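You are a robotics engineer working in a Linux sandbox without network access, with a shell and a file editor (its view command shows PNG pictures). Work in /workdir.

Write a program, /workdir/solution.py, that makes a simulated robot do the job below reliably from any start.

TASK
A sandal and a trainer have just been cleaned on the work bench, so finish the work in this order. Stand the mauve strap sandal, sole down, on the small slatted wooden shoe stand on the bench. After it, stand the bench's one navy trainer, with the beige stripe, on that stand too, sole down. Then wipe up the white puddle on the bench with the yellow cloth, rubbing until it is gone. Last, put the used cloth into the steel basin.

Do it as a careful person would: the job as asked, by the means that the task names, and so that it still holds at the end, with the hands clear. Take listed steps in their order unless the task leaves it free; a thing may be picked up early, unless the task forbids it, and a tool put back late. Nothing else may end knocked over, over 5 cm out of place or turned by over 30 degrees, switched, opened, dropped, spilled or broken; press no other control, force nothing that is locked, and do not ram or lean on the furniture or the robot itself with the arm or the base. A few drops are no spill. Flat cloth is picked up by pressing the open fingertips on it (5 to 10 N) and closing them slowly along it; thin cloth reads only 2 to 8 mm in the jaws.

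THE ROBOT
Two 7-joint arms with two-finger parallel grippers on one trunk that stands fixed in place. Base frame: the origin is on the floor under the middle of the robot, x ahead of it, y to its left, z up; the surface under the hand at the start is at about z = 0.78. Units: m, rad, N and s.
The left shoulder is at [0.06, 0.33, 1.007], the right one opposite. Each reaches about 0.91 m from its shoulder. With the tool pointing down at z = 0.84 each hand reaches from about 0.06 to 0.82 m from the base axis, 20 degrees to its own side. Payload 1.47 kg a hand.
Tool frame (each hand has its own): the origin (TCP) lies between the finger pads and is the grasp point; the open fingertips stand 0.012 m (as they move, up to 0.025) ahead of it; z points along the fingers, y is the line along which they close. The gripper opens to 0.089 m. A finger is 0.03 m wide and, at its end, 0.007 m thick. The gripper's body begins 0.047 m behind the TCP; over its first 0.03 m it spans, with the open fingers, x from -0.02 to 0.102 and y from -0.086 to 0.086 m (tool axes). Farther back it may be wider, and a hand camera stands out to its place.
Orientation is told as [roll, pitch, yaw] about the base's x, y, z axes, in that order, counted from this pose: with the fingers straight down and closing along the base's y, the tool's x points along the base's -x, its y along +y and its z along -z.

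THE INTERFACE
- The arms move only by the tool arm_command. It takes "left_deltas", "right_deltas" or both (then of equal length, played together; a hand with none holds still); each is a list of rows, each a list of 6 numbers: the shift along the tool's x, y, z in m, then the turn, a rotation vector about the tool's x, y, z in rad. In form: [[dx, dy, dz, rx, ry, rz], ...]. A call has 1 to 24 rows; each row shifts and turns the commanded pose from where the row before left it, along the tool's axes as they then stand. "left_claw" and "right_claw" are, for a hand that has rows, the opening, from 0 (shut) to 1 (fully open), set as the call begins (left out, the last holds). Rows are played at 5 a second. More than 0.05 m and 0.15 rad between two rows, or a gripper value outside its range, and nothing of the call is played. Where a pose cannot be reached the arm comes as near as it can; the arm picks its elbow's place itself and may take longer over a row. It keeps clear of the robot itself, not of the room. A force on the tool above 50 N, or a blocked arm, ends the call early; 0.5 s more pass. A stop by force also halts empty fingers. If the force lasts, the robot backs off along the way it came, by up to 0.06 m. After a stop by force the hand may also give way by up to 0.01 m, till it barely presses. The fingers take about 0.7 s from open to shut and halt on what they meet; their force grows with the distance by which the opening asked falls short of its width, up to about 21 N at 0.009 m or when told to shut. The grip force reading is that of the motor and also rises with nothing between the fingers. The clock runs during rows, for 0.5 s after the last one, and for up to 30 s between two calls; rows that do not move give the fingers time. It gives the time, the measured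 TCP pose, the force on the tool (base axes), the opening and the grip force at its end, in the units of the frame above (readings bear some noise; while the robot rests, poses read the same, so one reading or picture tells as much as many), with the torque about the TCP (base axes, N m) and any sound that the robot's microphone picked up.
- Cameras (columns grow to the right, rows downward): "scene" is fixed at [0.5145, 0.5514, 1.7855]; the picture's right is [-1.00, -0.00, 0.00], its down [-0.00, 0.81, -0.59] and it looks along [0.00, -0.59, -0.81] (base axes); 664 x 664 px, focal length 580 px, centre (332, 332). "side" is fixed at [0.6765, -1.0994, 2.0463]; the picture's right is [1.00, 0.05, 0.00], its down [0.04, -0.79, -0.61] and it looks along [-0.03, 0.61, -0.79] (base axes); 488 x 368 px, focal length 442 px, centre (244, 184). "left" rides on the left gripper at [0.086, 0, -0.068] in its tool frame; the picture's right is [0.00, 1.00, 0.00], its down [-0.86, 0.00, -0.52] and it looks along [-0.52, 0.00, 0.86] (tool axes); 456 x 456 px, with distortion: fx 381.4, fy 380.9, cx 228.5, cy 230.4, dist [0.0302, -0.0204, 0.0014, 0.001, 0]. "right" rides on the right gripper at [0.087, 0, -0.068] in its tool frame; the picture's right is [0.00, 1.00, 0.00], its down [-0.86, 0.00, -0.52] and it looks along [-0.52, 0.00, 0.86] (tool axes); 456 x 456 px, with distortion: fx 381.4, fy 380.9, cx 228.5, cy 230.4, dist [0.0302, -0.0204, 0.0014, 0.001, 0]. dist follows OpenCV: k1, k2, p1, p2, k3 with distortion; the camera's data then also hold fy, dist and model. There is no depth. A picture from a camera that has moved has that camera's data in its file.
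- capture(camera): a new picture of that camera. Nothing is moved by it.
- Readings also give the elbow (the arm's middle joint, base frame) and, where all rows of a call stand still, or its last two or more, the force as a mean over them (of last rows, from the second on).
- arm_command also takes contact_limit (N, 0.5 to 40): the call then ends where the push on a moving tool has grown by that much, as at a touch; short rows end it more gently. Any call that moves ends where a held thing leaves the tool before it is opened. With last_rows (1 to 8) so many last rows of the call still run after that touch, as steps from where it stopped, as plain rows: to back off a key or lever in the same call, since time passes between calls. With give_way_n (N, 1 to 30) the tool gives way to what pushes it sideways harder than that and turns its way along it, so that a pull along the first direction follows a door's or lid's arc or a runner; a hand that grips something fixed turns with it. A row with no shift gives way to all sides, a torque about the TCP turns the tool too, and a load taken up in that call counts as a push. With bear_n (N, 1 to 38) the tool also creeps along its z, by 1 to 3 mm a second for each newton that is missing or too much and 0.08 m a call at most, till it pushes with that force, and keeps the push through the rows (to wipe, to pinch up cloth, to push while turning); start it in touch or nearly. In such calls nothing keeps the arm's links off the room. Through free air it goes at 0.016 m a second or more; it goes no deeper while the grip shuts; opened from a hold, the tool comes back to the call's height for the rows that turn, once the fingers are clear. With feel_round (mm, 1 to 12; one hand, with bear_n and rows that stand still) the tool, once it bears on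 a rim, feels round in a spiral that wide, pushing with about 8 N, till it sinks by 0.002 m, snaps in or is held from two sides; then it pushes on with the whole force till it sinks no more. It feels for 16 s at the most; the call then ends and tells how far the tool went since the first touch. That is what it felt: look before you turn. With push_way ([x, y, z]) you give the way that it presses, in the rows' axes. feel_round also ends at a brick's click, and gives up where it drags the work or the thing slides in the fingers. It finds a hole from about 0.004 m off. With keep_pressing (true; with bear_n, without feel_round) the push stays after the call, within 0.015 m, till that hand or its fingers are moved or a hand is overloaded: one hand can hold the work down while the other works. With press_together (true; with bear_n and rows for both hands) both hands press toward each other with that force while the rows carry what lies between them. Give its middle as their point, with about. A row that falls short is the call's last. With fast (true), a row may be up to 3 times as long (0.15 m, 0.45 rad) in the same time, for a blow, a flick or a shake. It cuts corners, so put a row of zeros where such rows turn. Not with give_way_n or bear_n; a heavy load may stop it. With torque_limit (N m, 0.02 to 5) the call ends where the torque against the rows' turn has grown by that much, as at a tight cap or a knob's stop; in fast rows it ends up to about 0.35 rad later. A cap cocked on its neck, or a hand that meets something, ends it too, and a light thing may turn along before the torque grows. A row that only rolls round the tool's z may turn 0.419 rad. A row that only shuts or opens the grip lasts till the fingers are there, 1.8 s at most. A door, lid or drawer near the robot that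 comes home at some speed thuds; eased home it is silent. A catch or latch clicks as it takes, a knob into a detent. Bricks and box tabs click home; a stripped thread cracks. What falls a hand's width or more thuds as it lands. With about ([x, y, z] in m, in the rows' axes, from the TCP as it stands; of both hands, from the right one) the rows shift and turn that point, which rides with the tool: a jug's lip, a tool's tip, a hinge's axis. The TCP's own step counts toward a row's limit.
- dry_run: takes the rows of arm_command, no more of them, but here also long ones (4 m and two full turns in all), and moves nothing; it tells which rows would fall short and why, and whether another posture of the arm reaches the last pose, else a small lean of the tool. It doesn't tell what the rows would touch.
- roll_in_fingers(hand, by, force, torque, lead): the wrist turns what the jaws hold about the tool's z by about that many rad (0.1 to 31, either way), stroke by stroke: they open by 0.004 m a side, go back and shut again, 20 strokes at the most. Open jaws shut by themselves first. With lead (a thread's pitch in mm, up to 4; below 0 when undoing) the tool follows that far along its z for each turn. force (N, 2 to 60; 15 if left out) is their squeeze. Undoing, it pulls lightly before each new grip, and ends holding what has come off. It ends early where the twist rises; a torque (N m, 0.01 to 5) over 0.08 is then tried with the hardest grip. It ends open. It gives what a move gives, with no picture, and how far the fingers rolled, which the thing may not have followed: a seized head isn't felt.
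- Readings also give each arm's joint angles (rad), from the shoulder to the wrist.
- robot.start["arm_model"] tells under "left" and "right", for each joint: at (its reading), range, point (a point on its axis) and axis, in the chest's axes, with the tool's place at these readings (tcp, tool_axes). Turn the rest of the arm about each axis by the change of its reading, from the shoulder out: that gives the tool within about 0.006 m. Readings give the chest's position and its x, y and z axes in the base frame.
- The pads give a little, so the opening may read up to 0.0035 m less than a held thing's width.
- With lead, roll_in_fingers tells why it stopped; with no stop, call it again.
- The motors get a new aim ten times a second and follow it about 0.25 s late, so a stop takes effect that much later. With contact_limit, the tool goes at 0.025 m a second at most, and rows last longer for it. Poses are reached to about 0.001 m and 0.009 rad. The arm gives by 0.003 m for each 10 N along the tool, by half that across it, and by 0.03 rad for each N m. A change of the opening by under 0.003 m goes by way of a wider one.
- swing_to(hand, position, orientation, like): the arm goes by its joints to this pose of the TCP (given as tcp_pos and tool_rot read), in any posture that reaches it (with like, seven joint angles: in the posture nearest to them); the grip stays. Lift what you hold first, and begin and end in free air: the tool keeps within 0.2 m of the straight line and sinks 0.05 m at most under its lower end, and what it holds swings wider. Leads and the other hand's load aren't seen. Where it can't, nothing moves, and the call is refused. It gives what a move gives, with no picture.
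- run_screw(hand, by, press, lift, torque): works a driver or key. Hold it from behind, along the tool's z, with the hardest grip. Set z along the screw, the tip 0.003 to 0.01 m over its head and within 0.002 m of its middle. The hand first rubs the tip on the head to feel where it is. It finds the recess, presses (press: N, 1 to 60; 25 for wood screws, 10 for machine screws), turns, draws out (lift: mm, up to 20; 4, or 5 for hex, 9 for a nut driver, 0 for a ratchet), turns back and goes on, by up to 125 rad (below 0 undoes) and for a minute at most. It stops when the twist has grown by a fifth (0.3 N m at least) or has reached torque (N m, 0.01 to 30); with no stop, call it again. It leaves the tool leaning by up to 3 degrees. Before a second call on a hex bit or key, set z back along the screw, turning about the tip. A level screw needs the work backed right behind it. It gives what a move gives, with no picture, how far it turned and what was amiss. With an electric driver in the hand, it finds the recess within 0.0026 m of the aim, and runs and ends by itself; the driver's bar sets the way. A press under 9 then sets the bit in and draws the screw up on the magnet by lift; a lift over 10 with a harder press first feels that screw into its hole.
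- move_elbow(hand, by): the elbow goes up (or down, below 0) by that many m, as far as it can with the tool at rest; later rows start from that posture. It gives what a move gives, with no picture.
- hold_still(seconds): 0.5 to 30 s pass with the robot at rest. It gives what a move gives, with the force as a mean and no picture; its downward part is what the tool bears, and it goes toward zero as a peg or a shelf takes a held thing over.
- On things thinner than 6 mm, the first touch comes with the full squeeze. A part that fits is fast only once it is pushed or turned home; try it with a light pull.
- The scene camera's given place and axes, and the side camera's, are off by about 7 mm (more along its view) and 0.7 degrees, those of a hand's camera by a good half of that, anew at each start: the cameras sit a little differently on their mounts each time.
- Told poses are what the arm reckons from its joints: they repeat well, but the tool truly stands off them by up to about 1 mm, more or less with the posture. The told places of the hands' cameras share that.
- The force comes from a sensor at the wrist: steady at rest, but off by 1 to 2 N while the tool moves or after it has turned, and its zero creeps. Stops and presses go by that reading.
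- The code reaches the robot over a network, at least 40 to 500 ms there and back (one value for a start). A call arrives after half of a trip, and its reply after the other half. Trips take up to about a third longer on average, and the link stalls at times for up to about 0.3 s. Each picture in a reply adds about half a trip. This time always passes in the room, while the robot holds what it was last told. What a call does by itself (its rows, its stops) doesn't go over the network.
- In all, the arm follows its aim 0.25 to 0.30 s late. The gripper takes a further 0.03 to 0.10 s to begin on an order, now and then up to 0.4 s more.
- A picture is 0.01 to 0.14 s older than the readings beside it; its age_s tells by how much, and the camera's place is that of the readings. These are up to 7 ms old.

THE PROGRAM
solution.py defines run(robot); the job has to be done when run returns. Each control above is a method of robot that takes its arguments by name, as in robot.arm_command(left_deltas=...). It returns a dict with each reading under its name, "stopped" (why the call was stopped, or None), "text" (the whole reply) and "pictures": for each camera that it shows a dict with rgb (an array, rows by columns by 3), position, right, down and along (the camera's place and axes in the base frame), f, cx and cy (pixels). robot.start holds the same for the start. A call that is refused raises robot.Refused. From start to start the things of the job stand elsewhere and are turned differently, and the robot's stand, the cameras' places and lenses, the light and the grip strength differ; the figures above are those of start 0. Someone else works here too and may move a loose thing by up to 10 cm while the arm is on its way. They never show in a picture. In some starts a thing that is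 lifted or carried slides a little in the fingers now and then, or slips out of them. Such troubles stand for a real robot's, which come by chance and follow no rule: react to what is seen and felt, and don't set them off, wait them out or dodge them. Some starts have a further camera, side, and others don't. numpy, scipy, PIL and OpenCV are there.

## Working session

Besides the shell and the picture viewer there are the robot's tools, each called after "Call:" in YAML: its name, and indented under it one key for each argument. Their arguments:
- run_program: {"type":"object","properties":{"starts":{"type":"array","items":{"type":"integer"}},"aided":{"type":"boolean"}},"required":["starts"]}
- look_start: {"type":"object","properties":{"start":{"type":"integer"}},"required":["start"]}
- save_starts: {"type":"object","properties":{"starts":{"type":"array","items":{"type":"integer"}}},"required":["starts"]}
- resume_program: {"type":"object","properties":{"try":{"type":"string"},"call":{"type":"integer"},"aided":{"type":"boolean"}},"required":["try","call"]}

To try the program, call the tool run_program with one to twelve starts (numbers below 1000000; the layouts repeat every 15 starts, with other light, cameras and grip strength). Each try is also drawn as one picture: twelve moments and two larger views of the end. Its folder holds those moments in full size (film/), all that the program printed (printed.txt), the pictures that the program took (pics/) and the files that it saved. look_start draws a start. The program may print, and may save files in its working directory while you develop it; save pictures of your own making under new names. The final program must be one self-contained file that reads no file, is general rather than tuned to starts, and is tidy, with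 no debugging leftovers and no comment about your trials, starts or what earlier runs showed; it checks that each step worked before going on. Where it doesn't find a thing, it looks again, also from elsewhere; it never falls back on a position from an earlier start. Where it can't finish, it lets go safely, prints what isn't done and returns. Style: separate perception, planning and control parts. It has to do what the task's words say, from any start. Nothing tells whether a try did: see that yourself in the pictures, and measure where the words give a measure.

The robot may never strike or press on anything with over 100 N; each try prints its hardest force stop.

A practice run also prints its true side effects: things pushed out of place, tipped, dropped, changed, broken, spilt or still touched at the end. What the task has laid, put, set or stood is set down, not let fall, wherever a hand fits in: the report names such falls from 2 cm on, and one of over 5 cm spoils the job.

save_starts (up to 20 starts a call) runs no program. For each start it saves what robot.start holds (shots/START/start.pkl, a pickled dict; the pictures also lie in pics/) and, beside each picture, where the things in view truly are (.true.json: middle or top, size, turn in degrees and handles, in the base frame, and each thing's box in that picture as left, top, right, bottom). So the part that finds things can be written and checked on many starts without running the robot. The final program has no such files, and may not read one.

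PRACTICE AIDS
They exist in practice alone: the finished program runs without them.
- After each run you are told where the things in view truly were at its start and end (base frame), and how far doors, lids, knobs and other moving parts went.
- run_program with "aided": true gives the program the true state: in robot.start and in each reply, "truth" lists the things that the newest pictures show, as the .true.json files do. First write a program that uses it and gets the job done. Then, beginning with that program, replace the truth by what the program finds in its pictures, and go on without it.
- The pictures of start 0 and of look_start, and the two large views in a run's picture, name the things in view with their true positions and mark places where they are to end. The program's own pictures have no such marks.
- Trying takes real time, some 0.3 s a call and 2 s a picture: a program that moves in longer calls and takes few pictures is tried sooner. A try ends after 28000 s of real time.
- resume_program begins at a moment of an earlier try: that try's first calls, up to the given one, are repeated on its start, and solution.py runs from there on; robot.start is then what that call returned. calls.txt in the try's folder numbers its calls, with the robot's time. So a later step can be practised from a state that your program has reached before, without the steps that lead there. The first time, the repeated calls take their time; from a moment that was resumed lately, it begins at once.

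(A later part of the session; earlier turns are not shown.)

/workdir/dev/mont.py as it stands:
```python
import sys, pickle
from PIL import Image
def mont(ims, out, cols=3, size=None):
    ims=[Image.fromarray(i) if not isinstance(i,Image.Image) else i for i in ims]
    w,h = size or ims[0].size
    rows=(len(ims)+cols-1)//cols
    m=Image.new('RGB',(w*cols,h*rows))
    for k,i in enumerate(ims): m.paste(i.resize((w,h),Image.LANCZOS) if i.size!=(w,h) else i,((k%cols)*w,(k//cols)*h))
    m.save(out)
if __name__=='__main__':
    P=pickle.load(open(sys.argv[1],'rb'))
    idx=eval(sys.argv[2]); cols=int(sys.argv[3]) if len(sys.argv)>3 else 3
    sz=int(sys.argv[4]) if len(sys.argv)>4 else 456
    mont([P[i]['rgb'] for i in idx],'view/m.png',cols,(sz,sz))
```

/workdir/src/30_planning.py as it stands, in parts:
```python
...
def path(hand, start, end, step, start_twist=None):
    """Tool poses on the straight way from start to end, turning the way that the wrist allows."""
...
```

Call:
run_program:
  starts: [120,121,122,123,124,125,126,127,128,129,130,131]
  aided: true

```text
start 120: the program ran to its end; ended at 76 s after 39 calls; force stops 0; side effects: none; picture: runs/009_start120/film.png
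truly, at the start (base frame, m): mauve sandal middle [0.595, 0.291, 0.798], turned 78.0 degrees; slatted shoe stand top [0.657, -0.025, 0.846], turned -90.0 degrees; navy trainer middle [0.4, 0.16, 0.836], turned -90.0 degrees; yellow cloth middle [0.425, -0.175, 0.796], its own corners [[0.345, -0.16, 0.781], [0.419, -0.229, 0.78], [0.522, -0.212, 0.815], [0.399, -0.127, 0.802]], 21% lying open; steel basin middle [0.74, -0.509, 0.819], turned -119.0 degrees; black school shoe middle [0.611, 0.587, 0.822], turned -89.0 degrees; black school shoe middle [0.622, 0.701, 0.823], turned -87.0 degrees; sandal toe strap middle [0.541, 0.302, 0.814], its own corners [[0.547, 0.252, 0.786], [0.567, 0.346, 0.786], [0.535, 0.352, 0.786], [0.516, 0.259, 0.786]], 70% lying open
truly, at the end (base frame, m): mauve sandal middle [0.608, 0.281, 0.798], turned 81.0 degrees; slatted shoe stand top [0.657, -0.025, 0.846], turned -90.0 degrees; navy trainer middle [0.4, 0.16, 0.836], turned -90.0 degrees; yellow cloth middle [0.425, -0.175, 0.796], its own corners [[0.345, -0.16, 0.781], [0.419, -0.229, 0.78], [0.522, -0.212, 0.815], [0.399, -0.127, 0.802]], 21% lying open; steel basin middle [0.74, -0.509, 0.819], turned -119.0 degrees; crumb of dried mud middle [0.506, -0.647, 0.787], turned 30.0 degrees
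truly, parts that move: small spray bottle trigger turns from 0 (shut) to 20 (open) degrees: -0 at the start, -0 to -0 on the way, -0 at the end
Stopped because the sandal could not be stood on the stand. Not done: stand the sandal on the stand; stand the trainer on the stand; wipe up the puddle; put the cloth in the basin; see that the shoes still stand there.

start 121: the program ran to its end; ended at 77 s after 39 calls; force stops 0; side effects: none; picture: runs/009_start121/film.png
truly, at the start (base frame, m): mauve sandal middle [0.461, 0.556, 0.798], turned 81.0 degrees; slatted shoe stand top [0.607, 0.225, 0.846], turned -90.0 degrees; navy trainer middle [0.35, 0.41, 0.836], turned -90.0 degrees; yellow cloth middle [0.375, 0.075, 0.796], its own corners [[0.295, 0.09, 0.781], [0.369, 0.021, 0.78], [0.472, 0.038, 0.815], [0.349, 0.123, 0.802]], 21% lying open; steel basin middle [0.761, -0.252, 0.819], turned -153.0 degrees; sandal instep strap middle [0.481, 0.545, 0.843], its own corners [[0.491, 0.511, 0.804], [0.503, 0.587, 0.804], [0.473, 0.591, 0.804], [0.461, 0.516, 0.804]], 51% lying open; sandal toe strap middle [0.407, 0.565, 0.814], its own corners [[0.415, 0.515, 0.786], [0.43, 0.609, 0.786], [0.398, 0.614, 0.786], [0.383, 0.52, 0.786]], 71% lying open; slatted shoe stand middle [0.607, 0.225, 0.813], turned -90.0 degrees; sandal heel strap middle [0.543, 0.54, 0.818], its own corners [[0.495, 0.51, 0.807], [0.507, 0.586, 0.807], [0.507, 0.586, 0.829], [0.495, 0.51, 0.829]], 24% lying open
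truly, at the end (base frame, m): mauve sandal middle [0.528, 0.491, 0.798], turned 75.0 degrees; slatted shoe stand top [0.607, 0.225, 0.846], turned -90.0 degrees; navy trainer middle [0.35, 0.41, 0.836], turned -90.0 degrees; yellow cloth middle [0.375, 0.075, 0.796], its own corners [[0.295, 0.09, 0.781], [0.369, 0.021, 0.78], [0.472, 0.038, 0.815], [0.349, 0.123, 0.802]], 21% lying open; steel basin middle [0.761, -0.252, 0.819], turned -153.0 degrees
truly, parts that move: small spray bottle trigger turns from 0 (shut) to 20 (open) degrees: -0 at the start, -0 to -0 on the way, -0 at the end
Stopped because the sandal could not be stood on the stand. Not done: stand the sandal on the stand; stand the trainer on the stand; wipe up the puddle; put the cloth in the basin; see that the shoes still stand there.

start 122: the program ran to its end; ended at 92 s after 45 calls; force stops 0; side effects: none; picture: runs/009_start122/film.png
truly, at the start (base frame, m): mauve sandal middle [0.597, 0.295, 0.798], turned 103.0 degrees; slatted shoe stand top [0.707, -0.175, 0.846], turned -90.0 degrees; navy trainer middle [0.45, 0.01, 0.836], turned -90.0 degrees; yellow cloth middle [0.475, -0.325, 0.796], its own corners [[0.395, -0.31, 0.781], [0.469, -0.379, 0.78], [0.572, -0.362, 0.815], [0.449, -0.277, 0.802]], 21% lying open; steel basin middle [0.779, -0.585, 0.819], turned 28.0 degrees; sandal toe strap middle [0.543, 0.283, 0.814], its own corners [[0.569, 0.24, 0.786], [0.548, 0.333, 0.786], [0.517, 0.326, 0.786], [0.538, 0.233, 0.786]], 71% lying open
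truly, at the end (base frame, m): mauve sandal middle [0.612, 0.298, 0.798], turned 103.0 degrees; slatted shoe stand top [0.707, -0.175, 0.846], turned -90.0 degrees; navy trainer middle [0.45, 0.01, 0.836], turned -90.0 degrees; yellow cloth middle [0.475, -0.325, 0.796], its own corners [[0.395, -0.31, 0.781], [0.469, -0.379, 0.78], [0.572, -0.362, 0.815], [0.449, -0.277, 0.802]], 21% lying open; steel basin middle [0.779, -0.585, 0.819], turned 28.0 degrees
Stopped because the sandal could not be stood on the stand. Not done: stand the sandal on the stand; stand the trainer on the stand; wipe up the puddle; put the cloth in the basin; see that the shoes still stand there.

start 123: the program ran to its end; ended at 79 s after 41 calls; force stops 0; side effects: none; picture: runs/009_start123/film.png
truly, at the start (base frame, m): mauve sandal middle [0.561, 0.224, 0.798], turned 91.0 degrees; slatted shoe stand top [0.657, -0.125, 0.846], turned -90.0 degrees; navy trainer middle [0.4, 0.06, 0.836], turned -90.0 degrees; yellow cloth middle [0.425, -0.275, 0.796], its own corners [[0.345, -0.26, 0.781], [0.419, -0.329, 0.78], [0.522, -0.312, 0.815], [0.399, -0.227, 0.802]], 21% lying open; steel basin middle [0.514, -0.505, 0.819], turned -1.0 degrees; sandal toe strap middle [0.506, 0.223, 0.814], its own corners [[0.523, 0.176, 0.786], [0.521, 0.271, 0.786], [0.489, 0.27, 0.786], [0.491, 0.175, 0.786]], 70% lying open; sandal instep strap middle [0.583, 0.217, 0.843], its own corners [[0.598, 0.185, 0.804], [0.597, 0.261, 0.804], [0.567, 0.261, 0.804], [0.568, 0.184, 0.804]], 53% lying open; slatted shoe stand middle [0.657, -0.125, 0.813], turned -90.0 degrees; sandal heel strap middle [0.644, 0.223, 0.818], its own corners [[0.602, 0.185, 0.807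], [0.601, 0.262, 0.807], [0.601, 0.262, 0.829], [0.602, 0.185, 0.829]], 23% lying open
truly, at the end (base frame, m): mauve sandal middle [0.576, 0.22, 0.798], turned 93.0 degrees; slatted shoe stand top [0.657, -0.125, 0.846], turned -90.0 degrees; navy trainer middle [0.4, 0.06, 0.836], turned -90.0 degrees; yellow cloth middle [0.425, -0.275, 0.796], its own corners [[0.345, -0.26, 0.781], [0.419, -0.329, 0.78], [0.522, -0.312, 0.815], [0.399, -0.227, 0.802]], 21% lying open; steel basin middle [0.514, -0.505, 0.819], turned -1.0 degrees; crumb of dried mud middle [0.506, -0.747, 0.787], turned 30.0 degrees
truly, parts that move: small spray bottle trigger turns from 0 (shut) to 20 (open) degrees: -0 at the start, -0 to -0 on the way, -0 at the end
Stopped because the sandal could not be stood on the stand. Not done: stand the sandal on the stand; stand the trainer on the stand; wipe up the puddle; put the cloth in the basin; see that the shoes still stand there.

start 124: the program ran to its end; ended at 132 s after 69 calls; force stops 0; side effects: none; picture: runs/009_start124/film.png
truly, at the start (base frame, m): mauve sandal middle [0.591, 0.305, 0.798], turned 88.0 degrees; slatted shoe stand top [0.757, -0.025, 0.846], turned -90.0 degrees; navy trainer middle [0.5, 0.16, 0.836], turned -90.0 degrees; yellow cloth middle [0.525, -0.175, 0.796], its own corners [[0.445, -0.16, 0.781], [0.519, -0.229, 0.78], [0.622, -0.212, 0.815], [0.499, -0.127, 0.802]], 21% lying open; steel basin middle [0.626, -0.399, 0.819], turned 7.0 degrees; sandal toe strap middle [0.536, 0.307, 0.814], its own corners [[0.55, 0.259, 0.786], [0.554, 0.354, 0.786], [0.522, 0.355, 0.786], [0.518, 0.26, 0.786]], 70% lying open; sandal instep strap middle [0.612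, 0.297, 0.843], its own corners [[0.626, 0.264, 0.804], [0.629, 0.34, 0.804], [0.599, 0.341, 0.804], [0.596, 0.265, 0.804]], 51% lying open
truly, at the end (base frame, m): mauve sandal middle [0.763, 0.105, 0.864], turned 93.0 degrees; slatted shoe stand top [0.757, -0.025, 0.846], turned -90.0 degrees; navy trainer middle [0.758, -0.152, 0.902], turned -90.0 degrees; yellow cloth middle [0.525, -0.175, 0.796], its own corners [[0.445, -0.16, 0.781], [0.519, -0.229, 0.78], [0.622, -0.212, 0.815], [0.499, -0.127, 0.802]], 21% lying open; steel basin middle [0.626, -0.399, 0.819], turned 7.0 degrees
truly, parts that move: small spray bottle trigger turns from 0 (shut) to 20 (open) degrees: -0 at the start, -0 to -0 on the way, -0 at the end
Stopped because (dev) shoes only. Not done: wipe up the puddle; put the cloth in the basin; see that the shoes still stand there.

start 125: the program ran to its end; ended at 141 s after 69 calls; force stops 0; side effects: none; picture: runs/009_start125/film.png
truly, at the start (base frame, m): mauve sandal middle [0.768, 0.291, 0.798], turned 99.0 degrees; slatted shoe stand top [0.857, -0.025, 0.846], turned -90.0 degrees; navy trainer middle [0.6, 0.16, 0.836], turned -90.0 degrees; yellow cloth middle [0.625, -0.175, 0.796], its own corners [[0.545, -0.161, 0.781], [0.619, -0.229, 0.78], [0.722, -0.212, 0.815], [0.599, -0.127, 0.802]], 21% lying open; steel basin middle [0.714, -0.407, 0.819], turned 179.0 degrees; black school shoe middle [0.811, 0.587, 0.822], turned -89.0 degrees; black school shoe middle [0.822, 0.701, 0.823], turned -87.0 degrees
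truly, at the end (base frame, m): mauve sandal middle [0.85, 0.126, 0.864], turned 88.0 degrees; slatted shoe stand top [0.857, -0.025, 0.846], turned -90.0 degrees; navy trainer middle [0.841, -0.172, 0.902], turned -91.0 degrees; yellow cloth middle [0.625, -0.175, 0.796], its own corners [[0.545, -0.161, 0.781], [0.619, -0.229, 0.78], [0.722, -0.212, 0.815], [0.599, -0.127, 0.802]], 21% lying open; steel basin middle [0.714, -0.407, 0.819], turned 179.0 degrees
truly, parts that move: small spray bottle trigger turns from 0 (shut) to 20 (open) degrees: -0 at the start, -0 to -0 on the way, -0 at the end
Stopped because (dev) shoes only. Not done: wipe up the puddle; put the cloth in the basin; see that the shoes still stand there.

start 126: the program ran to its end; ended at 96 s after 40 calls; force stops 0; side effects: none; picture: runs/009_start126/film.png
truly, at the start (base frame, m): mauve sandal middle [0.467, 0.627, 0.798], turned -153.0 degrees; slatted shoe stand top [0.607, 0.225, 0.846], turned -90.0 degrees; navy trainer middle [0.35, 0.41, 0.836], turned -90.0 degrees; yellow cloth middle [0.375, 0.075, 0.796], its own corners [[0.295, 0.09, 0.781], [0.369, 0.021, 0.78], [0.472, 0.038, 0.815], [0.349, 0.123, 0.802]], 21% lying open; steel basin middle [0.793, -0.17, 0.819], turned 92.0 degrees; slatted shoe stand middle [0.607, 0.225, 0.813], turned -90.0 degrees; crumb of dried mud middle [0.465, -0.32, 0.786], turned -50.0 degrees; crumb of dried mud middle [0.478, -0.369, 0.785], turned -10.0 degrees
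truly, at the end (base frame, m): mauve sandal middle [0.466, 0.639, 0.798], turned -153.0 degrees; slatted shoe stand top [0.607, 0.225, 0.846], turned -90.0 degrees; navy trainer middle [0.35, 0.41, 0.836], turned -90.0 degrees; yellow cloth middle [0.375, 0.075, 0.796], its own corners [[0.295, 0.09, 0.781], [0.369, 0.021, 0.78], [0.472, 0.038, 0.815], [0.349, 0.123, 0.802]], 21% lying open; steel basin middle [0.793, -0.17, 0.819], turned 92.0 degrees; sandal heel strap middle [0.428, 0.714, 0.818], its own corners [[0.483, 0.693, 0.807], [0.415, 0.658, 0.807], [0.415, 0.658, 0.829], [0.483, 0.693, 0.829]], 24% lying open; sandal instep strap middle [0.466, 0.661, 0.818], its own corners [[0.485, 0.69, 0.804], [0.417, 0.655, 0.804], [0.431, 0.628, 0.804], [0.499, 0.663, 0.804]], 49% lying open; sandal toe strap middle [0.492, 0.59, 0.814], its own corners [[0.527, 0.626, 0.786], [0.442, 0.583, 0.786], [0.457, 0.554, 0.786], [0.542, 0.598, 0.786]], 73% lying open
truly, parts that move: small spray bottle trigger turns from 0 (shut) to 20 (open) degrees: -0 at the start, -0 to -0 on the way, -0 at the end
Stopped because the sandal could not be stood on the stand. Not done: stand the sandal on the stand; stand the trainer on the stand; wipe up the puddle; put the cloth in the basin; see that the shoes still stand there.

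start 127: the program ran to its end; ended at 89 s after 42 calls; force stops 0; side effects: none; picture: runs/009_start127/film.png
truly, at the start (base frame, m): mauve sandal middle [0.616, 0.183, 0.798], turned -99.0 degrees; slatted shoe stand top [0.707, -0.175, 0.846], turned -90.0 degrees; navy trainer middle [0.45, 0.01, 0.836], turned -90.0 degrees; yellow cloth middle [0.475, -0.325, 0.796], its own corners [[0.395, -0.31, 0.781], [0.469, -0.379, 0.78], [0.572, -0.362, 0.815], [0.449, -0.277, 0.802]], 21% lying open; steel basin middle [0.828, -0.595, 0.819], turned -131.0 degrees; sandal instep strap middle [0.596, 0.195, 0.843], its own corners [[0.586, 0.229, 0.804], [0.574, 0.153, 0.804], [0.604, 0.148, 0.804], [0.616, 0.224, 0.804]], 52% lying open; sandal heel strap middle [0.534, 0.199, 0.818], its own corners [[0.582, 0.229, 0.807], [0.571, 0.153, 0.807], [0.571, 0.153, 0.829], [0.582, 0.229, 0.829]], 23% lying open; sandal toe strap middle [0.671, 0.176, 0.814], its own corners [[0.662, 0.225, 0.786], [0.648, 0.131, 0.786], [0.679, 0.126, 0.786], [0.693, 0.22, 0.786]], 70% lying open; slatted shoe stand middle [0.707, -0.175, 0.813], turned -90.0 degrees
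truly, at the end (base frame, m): mauve sandal middle [0.608, 0.191, 0.798], turned -97.0 degrees; slatted shoe stand top [0.707, -0.175, 0.846], turned -90.0 degrees; navy trainer middle [0.45, 0.01, 0.836], turned -90.0 degrees; yellow cloth middle [0.475, -0.325, 0.796], its own corners [[0.395, -0.31, 0.781], [0.469, -0.379, 0.78], [0.572, -0.362, 0.815], [0.449, -0.277, 0.802]], 21% lying open; steel basin middle [0.828, -0.595, 0.819], turned -131.0 degrees
truly, parts that move: small spray bottle trigger turns from 0 (shut) to 20 (open) degrees: -0 at the start, -0 to -0 on the way, -0 at the end
Stopped because the sandal could not be stood on the stand. Not done: stand the sandal on the stand; stand the trainer on the stand; wipe up the puddle; put the cloth in the basin; see that the shoes still stand there.

start 128: the program ran to its end; ended at 101 s after 51 calls; force stops 0; side effects: none; picture: runs/009_start128/film.png
truly, at the start (base frame, m): mauve sandal middle [0.75, 0.442, 0.798], turned 52.0 degrees; slatted shoe stand top [0.857, 0.075, 0.846], turned -90.0 degrees; navy trainer middle [0.6, 0.26, 0.836], turned -90.0 degrees; yellow cloth middle [0.625, -0.075, 0.796], its own corners [[0.545, -0.061, 0.781], [0.619, -0.129, 0.78], [0.722, -0.112, 0.815], [0.599, -0.027, 0.802]], 21% lying open; steel basin middle [0.8, -0.27, 0.819], turned -90.0 degrees
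truly, at the end (base frame, m): mauve sandal middle [0.848, 0.06, 0.864], turned 49.0 degrees; slatted shoe stand top [0.857, 0.075, 0.846], turned -90.0 degrees; navy trainer middle [0.6, 0.26, 0.836], turned -90.0 degrees; yellow cloth middle [0.625, -0.075, 0.796], its own corners [[0.545, -0.061, 0.781], [0.619, -0.129, 0.78], [0.722, -0.112, 0.815], [0.599, -0.027, 0.802]], 21% lying open; steel basin middle [0.8, -0.27, 0.819], turned -90.0 degrees
truly, parts that move: small spray bottle trigger turns from 0 (shut) to 20 (open) degrees: -0 at the start, -0 to -0 on the way, -0 at the end; right bench drawer slides from 0 (shut) to 320 (open) mm: 0 at the start, 0 to 0 on the way, 0 at the end
Stopped because the trainer could not be stood on the stand. Not done: stand the trainer on the stand; wipe up the puddle; put the cloth in the basin; see that the shoes still stand there.

start 129: the program ran to its end; ended at 138 s after 77 calls; force stops 0; side effects: striped trainer r was dropped, not set down; navy trainer was let fall 14 cm into its place; picture: runs/009_start129/film.png
truly, at the start (base frame, m): mauve sandal middle [0.54, 0.629, 0.798], turned 57.0 degrees; slatted shoe stand top [0.707, 0.225, 0.846], turned -90.0 degrees; navy trainer middle [0.45, 0.41, 0.836], turned -90.0 degrees; yellow cloth middle [0.475, 0.075, 0.796], its own corners [[0.395, 0.09, 0.781], [0.469, 0.021, 0.78], [0.572, 0.038, 0.815], [0.449, 0.123, 0.802]], 21% lying open; steel basin middle [0.769, -0.25, 0.819], turned -177.0 degrees; sandal toe strap middle [0.494, 0.659, 0.814], its own corners [[0.481, 0.61, 0.786], [0.533, 0.69, 0.786], [0.506, 0.707, 0.786], [0.455, 0.627, 0.786]], 72% lying open; sandal instep strap middle [0.554,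 0.611, 0.844], its own corners [[0.549, 0.576, 0.804], [0.591, 0.64, 0.804], [0.566, 0.656, 0.804], [0.524, 0.592, 0.804]], 52% lying open; crumb of dried mud middle [0.565, -0.32, 0.786], turned -50.0 degrees
truly, at the end (base frame, m): mauve sandal middle [0.727, 0.374, 0.864], turned 93.0 degrees; slatted shoe stand top [0.707, 0.225, 0.846], turned -90.0 degrees; navy trainer middle [0.479, 0.341, 0.871], turned -91.0 degrees; yellow cloth middle [0.475, 0.075, 0.796], its own corners [[0.395, 0.09, 0.781], [0.469, 0.021, 0.78], [0.572, 0.038, 0.815], [0.449, 0.123, 0.802]], 21% lying open; steel basin middle [0.769, -0.25, 0.819], turned -177.0 degrees
truly, parts that move: small spray bottle trigger turns from 0 (shut) to 20 (open) degrees: -0 at the start, -0 to -0 on the way, -0 at the end
Stopped because the trainer could not be stood on the stand. Not done: stand the trainer on the stand; wipe up the puddle; put the cloth in the basin; see that the shoes still stand there.

start 130: the program ran to its end; ended at 78 s after 40 calls; force stops 0; side effects: none; picture: runs/009_start130/film.png
truly, at the start (base frame, m): mauve sandal middle [0.52, 0.435, 0.798], turned -76.0 degrees; slatted shoe stand top [0.657, -0.025, 0.846], turned -90.0 degrees; navy trainer middle [0.4, 0.16, 0.836], turned -90.0 degrees; yellow cloth middle [0.425, -0.175, 0.796], its own corners [[0.345, -0.16, 0.781], [0.419, -0.229, 0.78], [0.522, -0.212, 0.815], [0.399, -0.127, 0.802]], 21% lying open; steel basin middle [0.753, -0.496, 0.819], turned 124.0 degrees; sandal heel strap middle [0.439, 0.418, 0.818], its own corners [[0.471, 0.464, 0.807], [0.489, 0.39, 0.807], [0.489, 0.39, 0.829], [0.471, 0.464, 0.829]], 24% lying open; sandal instep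 strap middle [0.498, 0.437, 0.843], its own corners [[0.475, 0.465, 0.804], [0.493, 0.39, 0.804], [0.522, 0.398, 0.804], [0.504, 0.472, 0.804]], 51% lying open; slatted shoe stand middle [0.657, -0.025, 0.813], turned -90.0 degrees
truly, at the end (base frame, m): mauve sandal middle [0.51, 0.44, 0.798], turned -73.0 degrees; slatted shoe stand top [0.657, -0.025, 0.846], turned -90.0 degrees; navy trainer middle [0.4, 0.16, 0.836], turned -90.0 degrees; yellow cloth middle [0.425, -0.175, 0.796], its own corners [[0.345, -0.16, 0.781], [0.419, -0.229, 0.78], [0.522, -0.212, 0.815], [0.399, -0.127, 0.802]], 21% lying open; steel basin middle [0.753, -0.496, 0.819], turned 124.0 degrees; crumb of dried mud middle [0.506, -0.647, 0.787], turned 30.0 degrees
truly, parts that move: small spray bottle trigger turns from 0 (shut) to 20 (open) degrees: -0 at the start, -0 to -0 on the way, -0 at the end
Stopped because the sandal could not be stood on the stand. Not done: stand the sandal on the stand; stand the trainer on the stand; wipe up the puddle; put the cloth in the basin; see that the shoes still stand there.

start 131: the program ran to its end; ended at 86 s after 41 calls; force stops 0; side effects: none; picture: runs/009_start131/film.png
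truly, at the start (base frame, m): mauve sandal middle [0.598, 0.314, 0.798], turned -55.0 degrees; slatted shoe stand top [0.707, -0.075, 0.846], turned -90.0 degrees; navy trainer middle [0.45, 0.11, 0.836], turned -90.0 degrees; yellow cloth middle [0.475, -0.225, 0.796], its own corners [[0.395, -0.21, 0.781], [0.469, -0.279, 0.78], [0.572, -0.262, 0.815], [0.449, -0.177, 0.802]], 21% lying open; steel basin middle [0.615, -0.438, 0.819], turned 91.0 degrees; sandal heel strap middle [0.529, 0.268, 0.819], its own corners [[0.542, 0.323, 0.807], [0.586, 0.26, 0.807], [0.586, 0.26, 0.829], [0.542, 0.323, 0.829]], 25% lying open; sandal instep strap middle [0.576, 0.307, 0.843], its own corners [[0.545, 0.325, 0.804], [0.59, 0.263, 0.804], [0.614, 0.28, 0.804], [0.57, 0.343, 0.804]], 52% lying open
truly, at the end (base frame, m): mauve sandal middle [0.589, 0.313, 0.798], turned -53.0 degrees; slatted shoe stand top [0.707, -0.075, 0.846], turned -90.0 degrees; navy trainer middle [0.45, 0.11, 0.836], turned -90.0 degrees; yellow cloth middle [0.475, -0.225, 0.796], its own corners [[0.395, -0.21, 0.781], [0.469, -0.279, 0.78], [0.572, -0.262, 0.815], [0.449, -0.177, 0.802]], 21% lying open; steel basin middle [0.615, -0.438, 0.819], turned 91.0 degrees
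truly, parts that move: small spray bottle trigger turns from 0 (shut) to 20 (open) degrees: -0 at the start, -0 to -0 on the way, -0 at the end
Stopped because the sandal could not be stood on the stand. Not done: stand the sandal on the stand; stand the trainer on the stand; wipe up the puddle; put the cloth in the basin; see that the shoes still stand there.
```

```bash
cd /workdir; for s in 120 121 122 123 126 127 128 129 130 131; do echo == $s; grep -v "^   " runs/009_start$s/log.txt | sed -n '/INJECT/,$p' | cut -c1-130 | head -14; done
```

```text
== 120
[40] INJECT sandal None [0.617 0.283 0.886]
[41] set down False
[43] sight sandal [0.605 0.287 0.78 ] 172deg m0.65 k0.45 a0.93 s1.00 ERR [ 4. -6.  0.] 1 tilt 0
[48] sight sandal [0.608 0.281 0.78 ] 172deg m0.87 k0.38 a0.85 s1.00 ERR [0. 0. 0.] 1 tilt 0
[48] plan left hold hd 180 lean 10.0>10.0 slot [0.13  0.    0.066] 90 cost 1.52
[52] hover sandal [0.609 0.28  0.78 ] 173deg m0.65 k0.35 a0.84 s1.00 ERR [-1.  0.  0.] 2 tilt 0
[52] sight sandal [0.605 0.288 0.78 ] 173deg m0.73 k0.47 a0.91 s0.94 ERR [ 4. -6.  0.] 2 tilt 0
[58] sight sandal [0.608 0.281 0.78 ] 172deg m0.88 k0.38 a0.85 s1.00 ERR [-0.  0.  0.] 1 tilt 0
[58] plan left hold hd 180 lean 10.0>10.0 slot [0.13  0.    0.066] 90 cost 1.52
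[62] hover sandal [0.609 0.28  0.78 ] 172deg m0.65 k0.35 a0.84 s1.00 ERR [-1.  0.  0.] 1 tilt 0
[62] sight sandal [0.605 0.287 0.78 ] 172deg m0.74 k0.48 a0.91 s0.94 ERR [ 4. -5.  0.] 1 tilt 0
[66] sight sandal [0.607 0.281 0.78 ] 172deg m0.87 k0.38 a0.85 s1.00 ERR [0. 0. 0.] 1 tilt 0
[66] plan left hold hd 180 lean 10.0>10.0 slot [0.13  0.    0.066] 90 cost 1.53
[70] hover sandal [0.616 0.279 0.78 ] 172deg m0.63 k0.34 a0.84 s0.92 ERR [-8.  0.  0.] 1 tilt 0
== 121
[42] INJECT sandal 0.4000 [0.542 0.473 1.018]
[44] set down False
[44] sight sandal [0.529 0.491 0.78 ] 162deg m0.82 k0.34 a0.63 s0.91 ERR [-1. -0.  0.] -3 tilt 0
[49] sight sandal [0.528 0.491 0.78 ] 165deg m0.78 k0.34 a0.68 s1.00 ERR [-0. -0.  0.] -0 tilt 0
[49] plan left hold hd 180 lean 20.0>20.0 slot [0.13  0.    0.066] 90 cost 9.90
[54] hover sandal [0.539 0.488 0.78 ] 166deg m0.63 k0.33 a0.66 s1.00 ERR [-11.  -0.   0.] 1 tilt 0
[54] sight sandal [0.53  0.491 0.78 ] 164deg m0.75 k0.25 a0.66 s0.59 ERR [-2. -0.  0.] -1 tilt 0
[58] sight sandal [0.529 0.492 0.78 ] 165deg m0.78 k0.34 a0.69 s1.00 ERR [-1. -1.  0.] 0 tilt 0
[58] plan left hold hd 180 lean 20.0>20.0 slot [0.13  0.    0.066] 90 cost 9.66
[62] hover sandal [0.538 0.489 0.78 ] 166deg m0.63 k0.33 a0.67 s1.00 ERR [-11.  -1.   0.] 1 tilt 0
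[62] sight sandal [0.53 0.49 0.78] 163deg m0.76 k0.25 a0.66 s0.59 ERR [-2.  0.  0.] -2 tilt 0
[66] sight sandal [0.529 0.493 0.78 ] 166deg m0.79 k0.35 a0.69 s1.00 ERR [-0. -2.  0.] 1 tilt 0
[66] plan left hold hd 180 lean 20.0>20.0 slot [0.13  0.    0.066] 90 cost 8.88
[72] hover sandal [0.539 0.489 0.78 ] 166deg m0.63 k0.33 a0.67 s1.00 ERR [-11.  -1.   0.] 1 tilt 0
== 122
[44] INJECT sandal None [0.62  0.296 0.886]
[46] set down False
[48] sight sandal [0.622 0.294 0.78 ] -166deg m0.83 k0.28 a0.93 s0.54 ERR [-9.  6.  0.] 1 tilt 0
[51] sight sandal [0.612 0.296 0.78 ] -168deg m0.88 k0.37 a0.89 s1.00 ERR [0. 2. 0.] -1 tilt 0
[51] plan left hold hd 180 lean 10.0>30.0 slot [0.15  0.    0.066] 90 cost 3.13
[56] hover sandal [0.614 0.296 0.78 ] -168deg m0.61 k0.36 a0.89 s1.00 ERR [-2.  2.  0.] -1 tilt 0
[56] sight sandal None
[62] sight sandal [0.617 0.295 0.78 ] -169deg m0.84 k0.35 a0.85 s1.00 ERR [-5.  5.  0.] -2 tilt 0
[67] sight sandal [0.612 0.297 0.78 ] -168deg m0.88 k0.37 a0.89 s1.00 ERR [-0.  1.  0.] -1 tilt 0
[67] plan left hold hd 180 lean 10.0>30.0 slot [0.15  0.    0.066] 90 cost 3.13
[71] hover sandal [0.614 0.297 0.78 ] -168deg m0.61 k0.35 a0.88 s1.00 ERR [-2.  2.  0.] -1 tilt 0
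[71] sight sandal None
[77] sight sandal [0.617 0.295 0.78 ] -168deg m0.85 k0.35 a0.86 s1.00 ERR [-5.  5.  0.] -1 tilt 0
[82] sight sandal [0.613 0.296 0.78 ] -168deg m0.88 k0.37 a0.89 s1.00 ERR [-1.  2.  0.] -1 tilt 0
== 123
[44] INJECT sandal None [0.583 0.221 0.886]
[45] set down False
[47] sight sandal [0.575 0.223 0.78 ] -178deg m0.74 k0.37 a0.87 s0.94 ERR [ 1. -3.  0.] -1 tilt 0
[50] sight sandal [0.575 0.22  0.78 ] -176deg m0.89 k0.37 a0.84 s1.00 ERR [ 1. -0.  0.] 1 tilt 0
[50] plan left hold hd 180 lean 10.0>20.0 slot [0.13  0.    0.066] 90 cost 1.93
[55] hover sandal [0.59 0.22 0.78] -176deg m0.63 k0.34 a0.79 s0.85 ERR [-14.   1.   0.] 1 tilt 0
[55] sight sandal [0.574 0.223 0.78 ] -178deg m0.70 k0.36 a0.86 s0.68 ERR [ 2. -3.  0.] -1 tilt 0
[60] sight sandal [0.575 0.22  0.78 ] -176deg m0.89 k0.37 a0.84 s1.00 ERR [1. 0. 0.] 1 tilt 0
[60] plan left hold hd 180 lean 10.0>20.0 slot [0.13  0.    0.066] 90 cost 1.93
[64] hover sandal [0.59 0.22 0.78] -176deg m0.63 k0.34 a0.79 s0.86 ERR [-14.   1.   0.] 1 tilt 0
[64] sight sandal [0.574 0.223 0.78 ] -178deg m0.71 k0.36 a0.86 s0.69 ERR [ 2. -3.  0.] -1 tilt 0
[69] sight sandal [0.575 0.22  0.78 ] -177deg m0.89 k0.37 a0.85 s1.00 ERR [ 1. -0.  0.] 0 tilt 0
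[69] plan left hold hd 180 lean 10.0>20.0 slot [0.13  0.    0.066] 90 cost 1.93
[73] hover sandal [0.579 0.22  0.78 ] -177deg m0.63 k0.35 a0.82 s0.97 ERR [-3.  0.  0.] 0 tilt 0
== 126
[49] INJECT sandal None [0.461 0.648 0.886]
[50] set down False
[52] sight sandal [0.476 0.65  0.78 ] -62deg m0.79 k0.44 a0.86 s1.00 ERR [-5. 14.  0.] 1 tilt 0
[58] sight sandal [0.47 0.64 0.78] -62deg m0.90 k0.38 a0.86 s1.00 ERR [1. 4. 0.] 1 tilt 0
[58] plan left hold hd 180 lean -0.0>-0.0 slot [-0.1    0.     0.066] 90 cost 1.76
[64] hover sandal [0.459 0.655 0.78 ] -63deg m0.71 k0.32 a0.78 s0.73 ERR [-18.   1.   0.] 0 tilt 0
[64] sight sandal [0.477 0.649 0.78 ] -61deg m0.81 k0.44 a0.88 s0.85 ERR [-4. 15.  0.] 2 tilt 0
[70] sight sandal [0.47  0.639 0.78 ] -62deg m0.90 k0.38 a0.86 s1.00 ERR [2. 4. 0.] 1 tilt 0
[70] plan left hold hd 180 lean -0.0>-0.0 slot [-0.1    0.     0.066] 90 cost 1.76
[77] hover sandal [0.459 0.656 0.78 ] -63deg m0.71 k0.32 a0.78 s0.73 ERR [-18.   1.   0.] 0 tilt 0
[77] sight sandal [0.477 0.65  0.78 ] -62deg m0.81 k0.45 a0.88 s0.85 ERR [-5. 15.  0.] 1 tilt 0
[84] sight sandal [0.471 0.639 0.78 ] -62deg m0.90 k0.38 a0.87 s1.00 ERR [2. 4. 0.] 1 tilt 0
[84] plan left hold hd 180 lean -0.0>-0.0 slot [-0.1    0.     0.066] 90 cost 1.76
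[90] hover sandal [0.459 0.655 0.78 ] -62deg m0.71 k0.32 a0.78 s0.73 ERR [-18.   1.   0.] 1 tilt 0
== 127
[51] INJECT sandal 0.0000 [0.595 0.19  0.993]
[52] set down False
[54] sight sandal [0.615 0.185 0.78 ] -9deg m0.48 k0.38 a0.95 s1.00 ERR [ 8. -6.  0.] -2 tilt 0
[58] sight sandal [0.61  0.192 0.78 ] -9deg m0.86 k0.37 a0.84 s1.00 ERR [2. 1. 0.] -2 tilt 0
[58] plan left hold hd 0 lean -10.0>-20.0 slot [0.13  0.    0.066] -90 cost 2.28
[63] hover sandal [0.611 0.192 0.78 ] -9deg m0.71 k0.44 a0.82 s0.85 ERR [3. 1. 0.] -2 tilt 0
[63] sight sandal [0.615 0.184 0.78 ] -10deg m0.50 k0.39 a0.95 s0.99 ERR [ 8. -6.  0.] -3 tilt 0
[68] sight sandal [0.61  0.192 0.78 ] -9deg m0.86 k0.37 a0.84 s1.00 ERR [2. 1. 0.] -2 tilt 0
[68] plan left hold hd 0 lean -10.0>-20.0 slot [0.13  0.    0.066] -90 cost 2.28
[73] hover sandal [0.611 0.192 0.78 ] -8deg m0.71 k0.44 a0.82 s0.85 ERR [3. 1. 0.] -1 tilt 0
[73] sight sandal [0.614 0.185 0.78 ] -10deg m0.51 k0.40 a0.95 s0.98 ERR [ 7. -5.  0.] -3 tilt 0
[78] sight sandal [0.61  0.193 0.78 ] -9deg m0.86 k0.37 a0.83 s1.00 ERR [2. 2. 0.] -2 tilt 0
[78] plan left hold hd 0 lean -10.0>-20.0 slot [0.13  0.    0.066] -90 cost 2.28
[82] hover sandal [0.611 0.192 0.78 ] -8deg m0.71 k0.44 a0.82 s0.85 ERR [3. 1. 0.] -1 tilt 0
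== 128
[53] INJECT sandal 0.7500 [0.84  0.147 1.018]
[55] set down False
[55] sight sandal [0.851 0.156 0.846] 171deg m0.76 k0.40 a0.86 s0.84 ERR [-1. -4.  0.] -2 tilt 0
[60] sight sandal [0.849 0.155 0.846] 172deg m0.84 k0.39 a0.67 s1.00 ERR [ 0. -3.  0.] -1 tilt 0
[60] plan left hold hd 180 lean 48.0>48.0 slot [-0.02   0.015  0.066] 81 cost 11.20
[65] hover sandal [0.85  0.152 0.846] 173deg m0.77 k0.35 a0.72 s0.58 ERR [-1. -0.  0.] 0 tilt 0
[76] recheck shoe stand [0.858 0.079 0.78 ] 90deg m0.44 k0.52 a0.98 s0.85 ERR [-4.  1.  0.] 180 tilt 0 False
[80] set down True
[86] sight sandal [0.848 0.065 0.846] 137deg m0.85 k0.39 a0.60 s1.00 ERR [ 3. -4.  0.] -2 tilt 0
[86] sight trainer [0.592 0.263 0.78 ] 0deg m0.81 k0.67 a0.77 s1.00 ERR [-8.  3.  0.] 0 tilt 0
[90] sight trainer [0.603 0.262 0.78 ] 1deg m0.77 k0.57 a0.94 s1.00 ERR [3. 2. 0.] 1 tilt 0
[90] plan None
[90] sight trainer [0.592 0.264 0.78 ] 0deg m0.81 k0.67 a0.80 s1.00 ERR [-8.  4.  0.] 0 tilt 0
[92] sight trainer [0.603 0.262 0.78 ] 1deg m0.77 k0.57 a0.94 s1.00 ERR [3. 2. 0.] 1 tilt 0
== 129
[45] INJECT sandal 0.4000 [0.631 0.515 1.018]
[47] set down False
[47] sight sandal [0.629 0.522 0.78 ] 160deg m0.86 k0.36 a0.88 s0.79 ERR [-0.  1.  0.] 0 tilt 0
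[52] sight sandal [0.63  0.524 0.78 ] 161deg m0.89 k0.37 a0.83 s1.00 ERR [-1. -1.  0.] 1 tilt 0
[52] plan left hold hd 180 lean 10.0>10.0 slot [0.15  0.    0.066] 90 cost 1.91
[58] hover sandal [0.643 0.518 0.78 ] 161deg m0.69 k0.35 a0.80 s0.89 ERR [-15.   0.   0.] 1 tilt 0
[58] sight sandal [0.629 0.523 0.78 ] 160deg m0.89 k0.32 a0.88 s0.59 ERR [-0. -0.  0.] -0 tilt 0
[62] sight sandal [0.63  0.524 0.78 ] 160deg m0.89 k0.37 a0.84 s1.00 ERR [-0. -1.  0.] 0 tilt 0
[62] plan left hold hd 180 lean -0.0>10.0 slot [0.15  0.    0.066] 90 cost 2.00
[68] hover sandal [0.647 0.516 0.78 ] 160deg m0.76 k0.33 a0.78 s0.73 ERR [-20.   0.   0.] 0 tilt 0
[79] recheck shoe stand [0.71  0.225 0.78 ] 90deg m0.55 k0.59 a0.96 s0.53 ERR [0. 3. 0.] -180 tilt 0 False
[85] set down True
[90] sight sandal [0.727 0.376 0.846] -175deg m0.90 k0.38 a0.43 s1.00 ERR [-1. -1.  0.] -0 tilt 0
[90] sight trainer [0.456 0.41  0.78 ] 0deg m0.73 k0.59 a0.99 s1.00 ERR [6. 0. 0.] 0 tilt 0
== 130
[44] INJECT sandal None [0.499 0.432 0.886]
[46] set down False
[48] sight sandal [0.51  0.441 0.78 ] 18deg m0.76 k0.38 a0.87 s0.93 ERR [0. 0. 0.] 1 tilt 0
[51] sight sandal [0.511 0.439 0.78 ] 17deg m0.88 k0.38 a0.86 s1.00 ERR [ 1. -2.  0.] 0 tilt 0
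[51] plan left hold hd 0 lean -0.0>-0.0 slot [0.13  0.    0.066] -90 cost 1.59
[56] hover sandal [0.514 0.44  0.78 ] 18deg m0.64 k0.51 a0.87 s0.71 ERR [ 3. -1.  0.] 1 tilt 0
[56] sight sandal [0.51  0.441 0.78 ] 17deg m0.82 k0.41 a0.85 s0.67 ERR [-0.  1.  0.] 0 tilt 0
[60] sight sandal [0.511 0.439 0.78 ] 18deg m0.88 k0.38 a0.86 s1.00 ERR [ 1. -1.  0.] 1 tilt 0
[60] plan left hold hd 0 lean -0.0>-0.0 slot [0.13  0.    0.066] -90 cost 1.59
[64] hover sandal [0.512 0.44  0.78 ] 18deg m0.65 k0.51 a0.88 s0.71 ERR [ 2. -0.  0.] 1 tilt 0
[64] sight sandal [0.512 0.442 0.78 ] 17deg m0.80 k0.41 a0.88 s0.68 ERR [2. 1. 0.] -0 tilt 0
[68] sight sandal [0.511 0.439 0.78 ] 18deg m0.87 k0.37 a0.86 s1.00 ERR [ 1. -1.  0.] 1 tilt 0
[68] plan left hold hd 0 lean -0.0>-0.0 slot [0.13  0.    0.066] -90 cost 1.59
[73] hover sandal [0.514 0.44  0.78 ] 19deg m0.64 k0.51 a0.87 s0.71 ERR [ 4. -1.  0.] 2 tilt 0
== 131
[48] INJECT sandal None [0.578 0.305 0.886]
[49] set down False
[51] sight sandal [0.588 0.324 0.78 ] 38deg m0.83 k0.48 a0.90 s1.00 ERR [6. 9. 0.] 1 tilt 0
[55] sight sandal [0.589 0.317 0.78 ] 37deg m0.89 k0.38 a0.84 s1.00 ERR [2. 3. 0.] -0 tilt 0
[55] plan left hold hd 0 lean -10.0>-10.0 slot [0.13  0.    0.066] -90 cost 1.93
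[61] hover sandal [0.588 0.314 0.78 ] 37deg m0.72 k0.47 a0.88 s0.85 ERR [0. 2. 0.] -0 tilt 0
[61] sight sandal [0.588 0.324 0.78 ] 37deg m0.85 k0.46 a0.89 s0.95 ERR [ 6. 10.  0.] 0 tilt 0
[66] sight sandal [0.589 0.316 0.78 ] 36deg m0.89 k0.38 a0.83 s1.00 ERR [2. 2. 0.] -1 tilt 0
[66] plan left hold hd 0 lean -10.0>-10.0 slot [0.13  0.    0.066] -90 cost 1.93
[71] hover sandal [0.588 0.315 0.78 ] 37deg m0.71 k0.47 a0.89 s0.85 ERR [0. 2. 0.] -0 tilt 0
[71] sight sandal [0.588 0.324 0.78 ] 37deg m0.85 k0.46 a0.88 s0.95 ERR [ 6. 10.  0.] 0 tilt 0
[75] sight sandal [0.589 0.317 0.78 ] 36deg m0.90 k0.38 a0.84 s1.00 ERR [2. 3. 0.] -1 tilt 0
[75] plan left hold hd 0 lean -10.0>-10.0 slot [0.13  0.    0.066] -90 cost 1.93
[81] hover sandal [0.588 0.314 0.78 ] 37deg m0.72 k0.47 a0.88 s0.85 ERR [-0.  2.  0.] -0 tilt 0
```

```bash
cd /workdir; python3 - <<'E'
import pickle,sys
sys.path.insert(0,'dev')
from mont import mont
ims=[]
for s in (120,121,122,123,126,127,130,131,128):
    P=pickle.load(open(f'runs/009_start{s}/pics.pkl','rb'))
    h=[p for p in P if p['cam'] in('left','right')]
    ims.append(h[-1]['rgb'])
mont(ims,'view/m.png',3)
E
```

```text
(no output)
```

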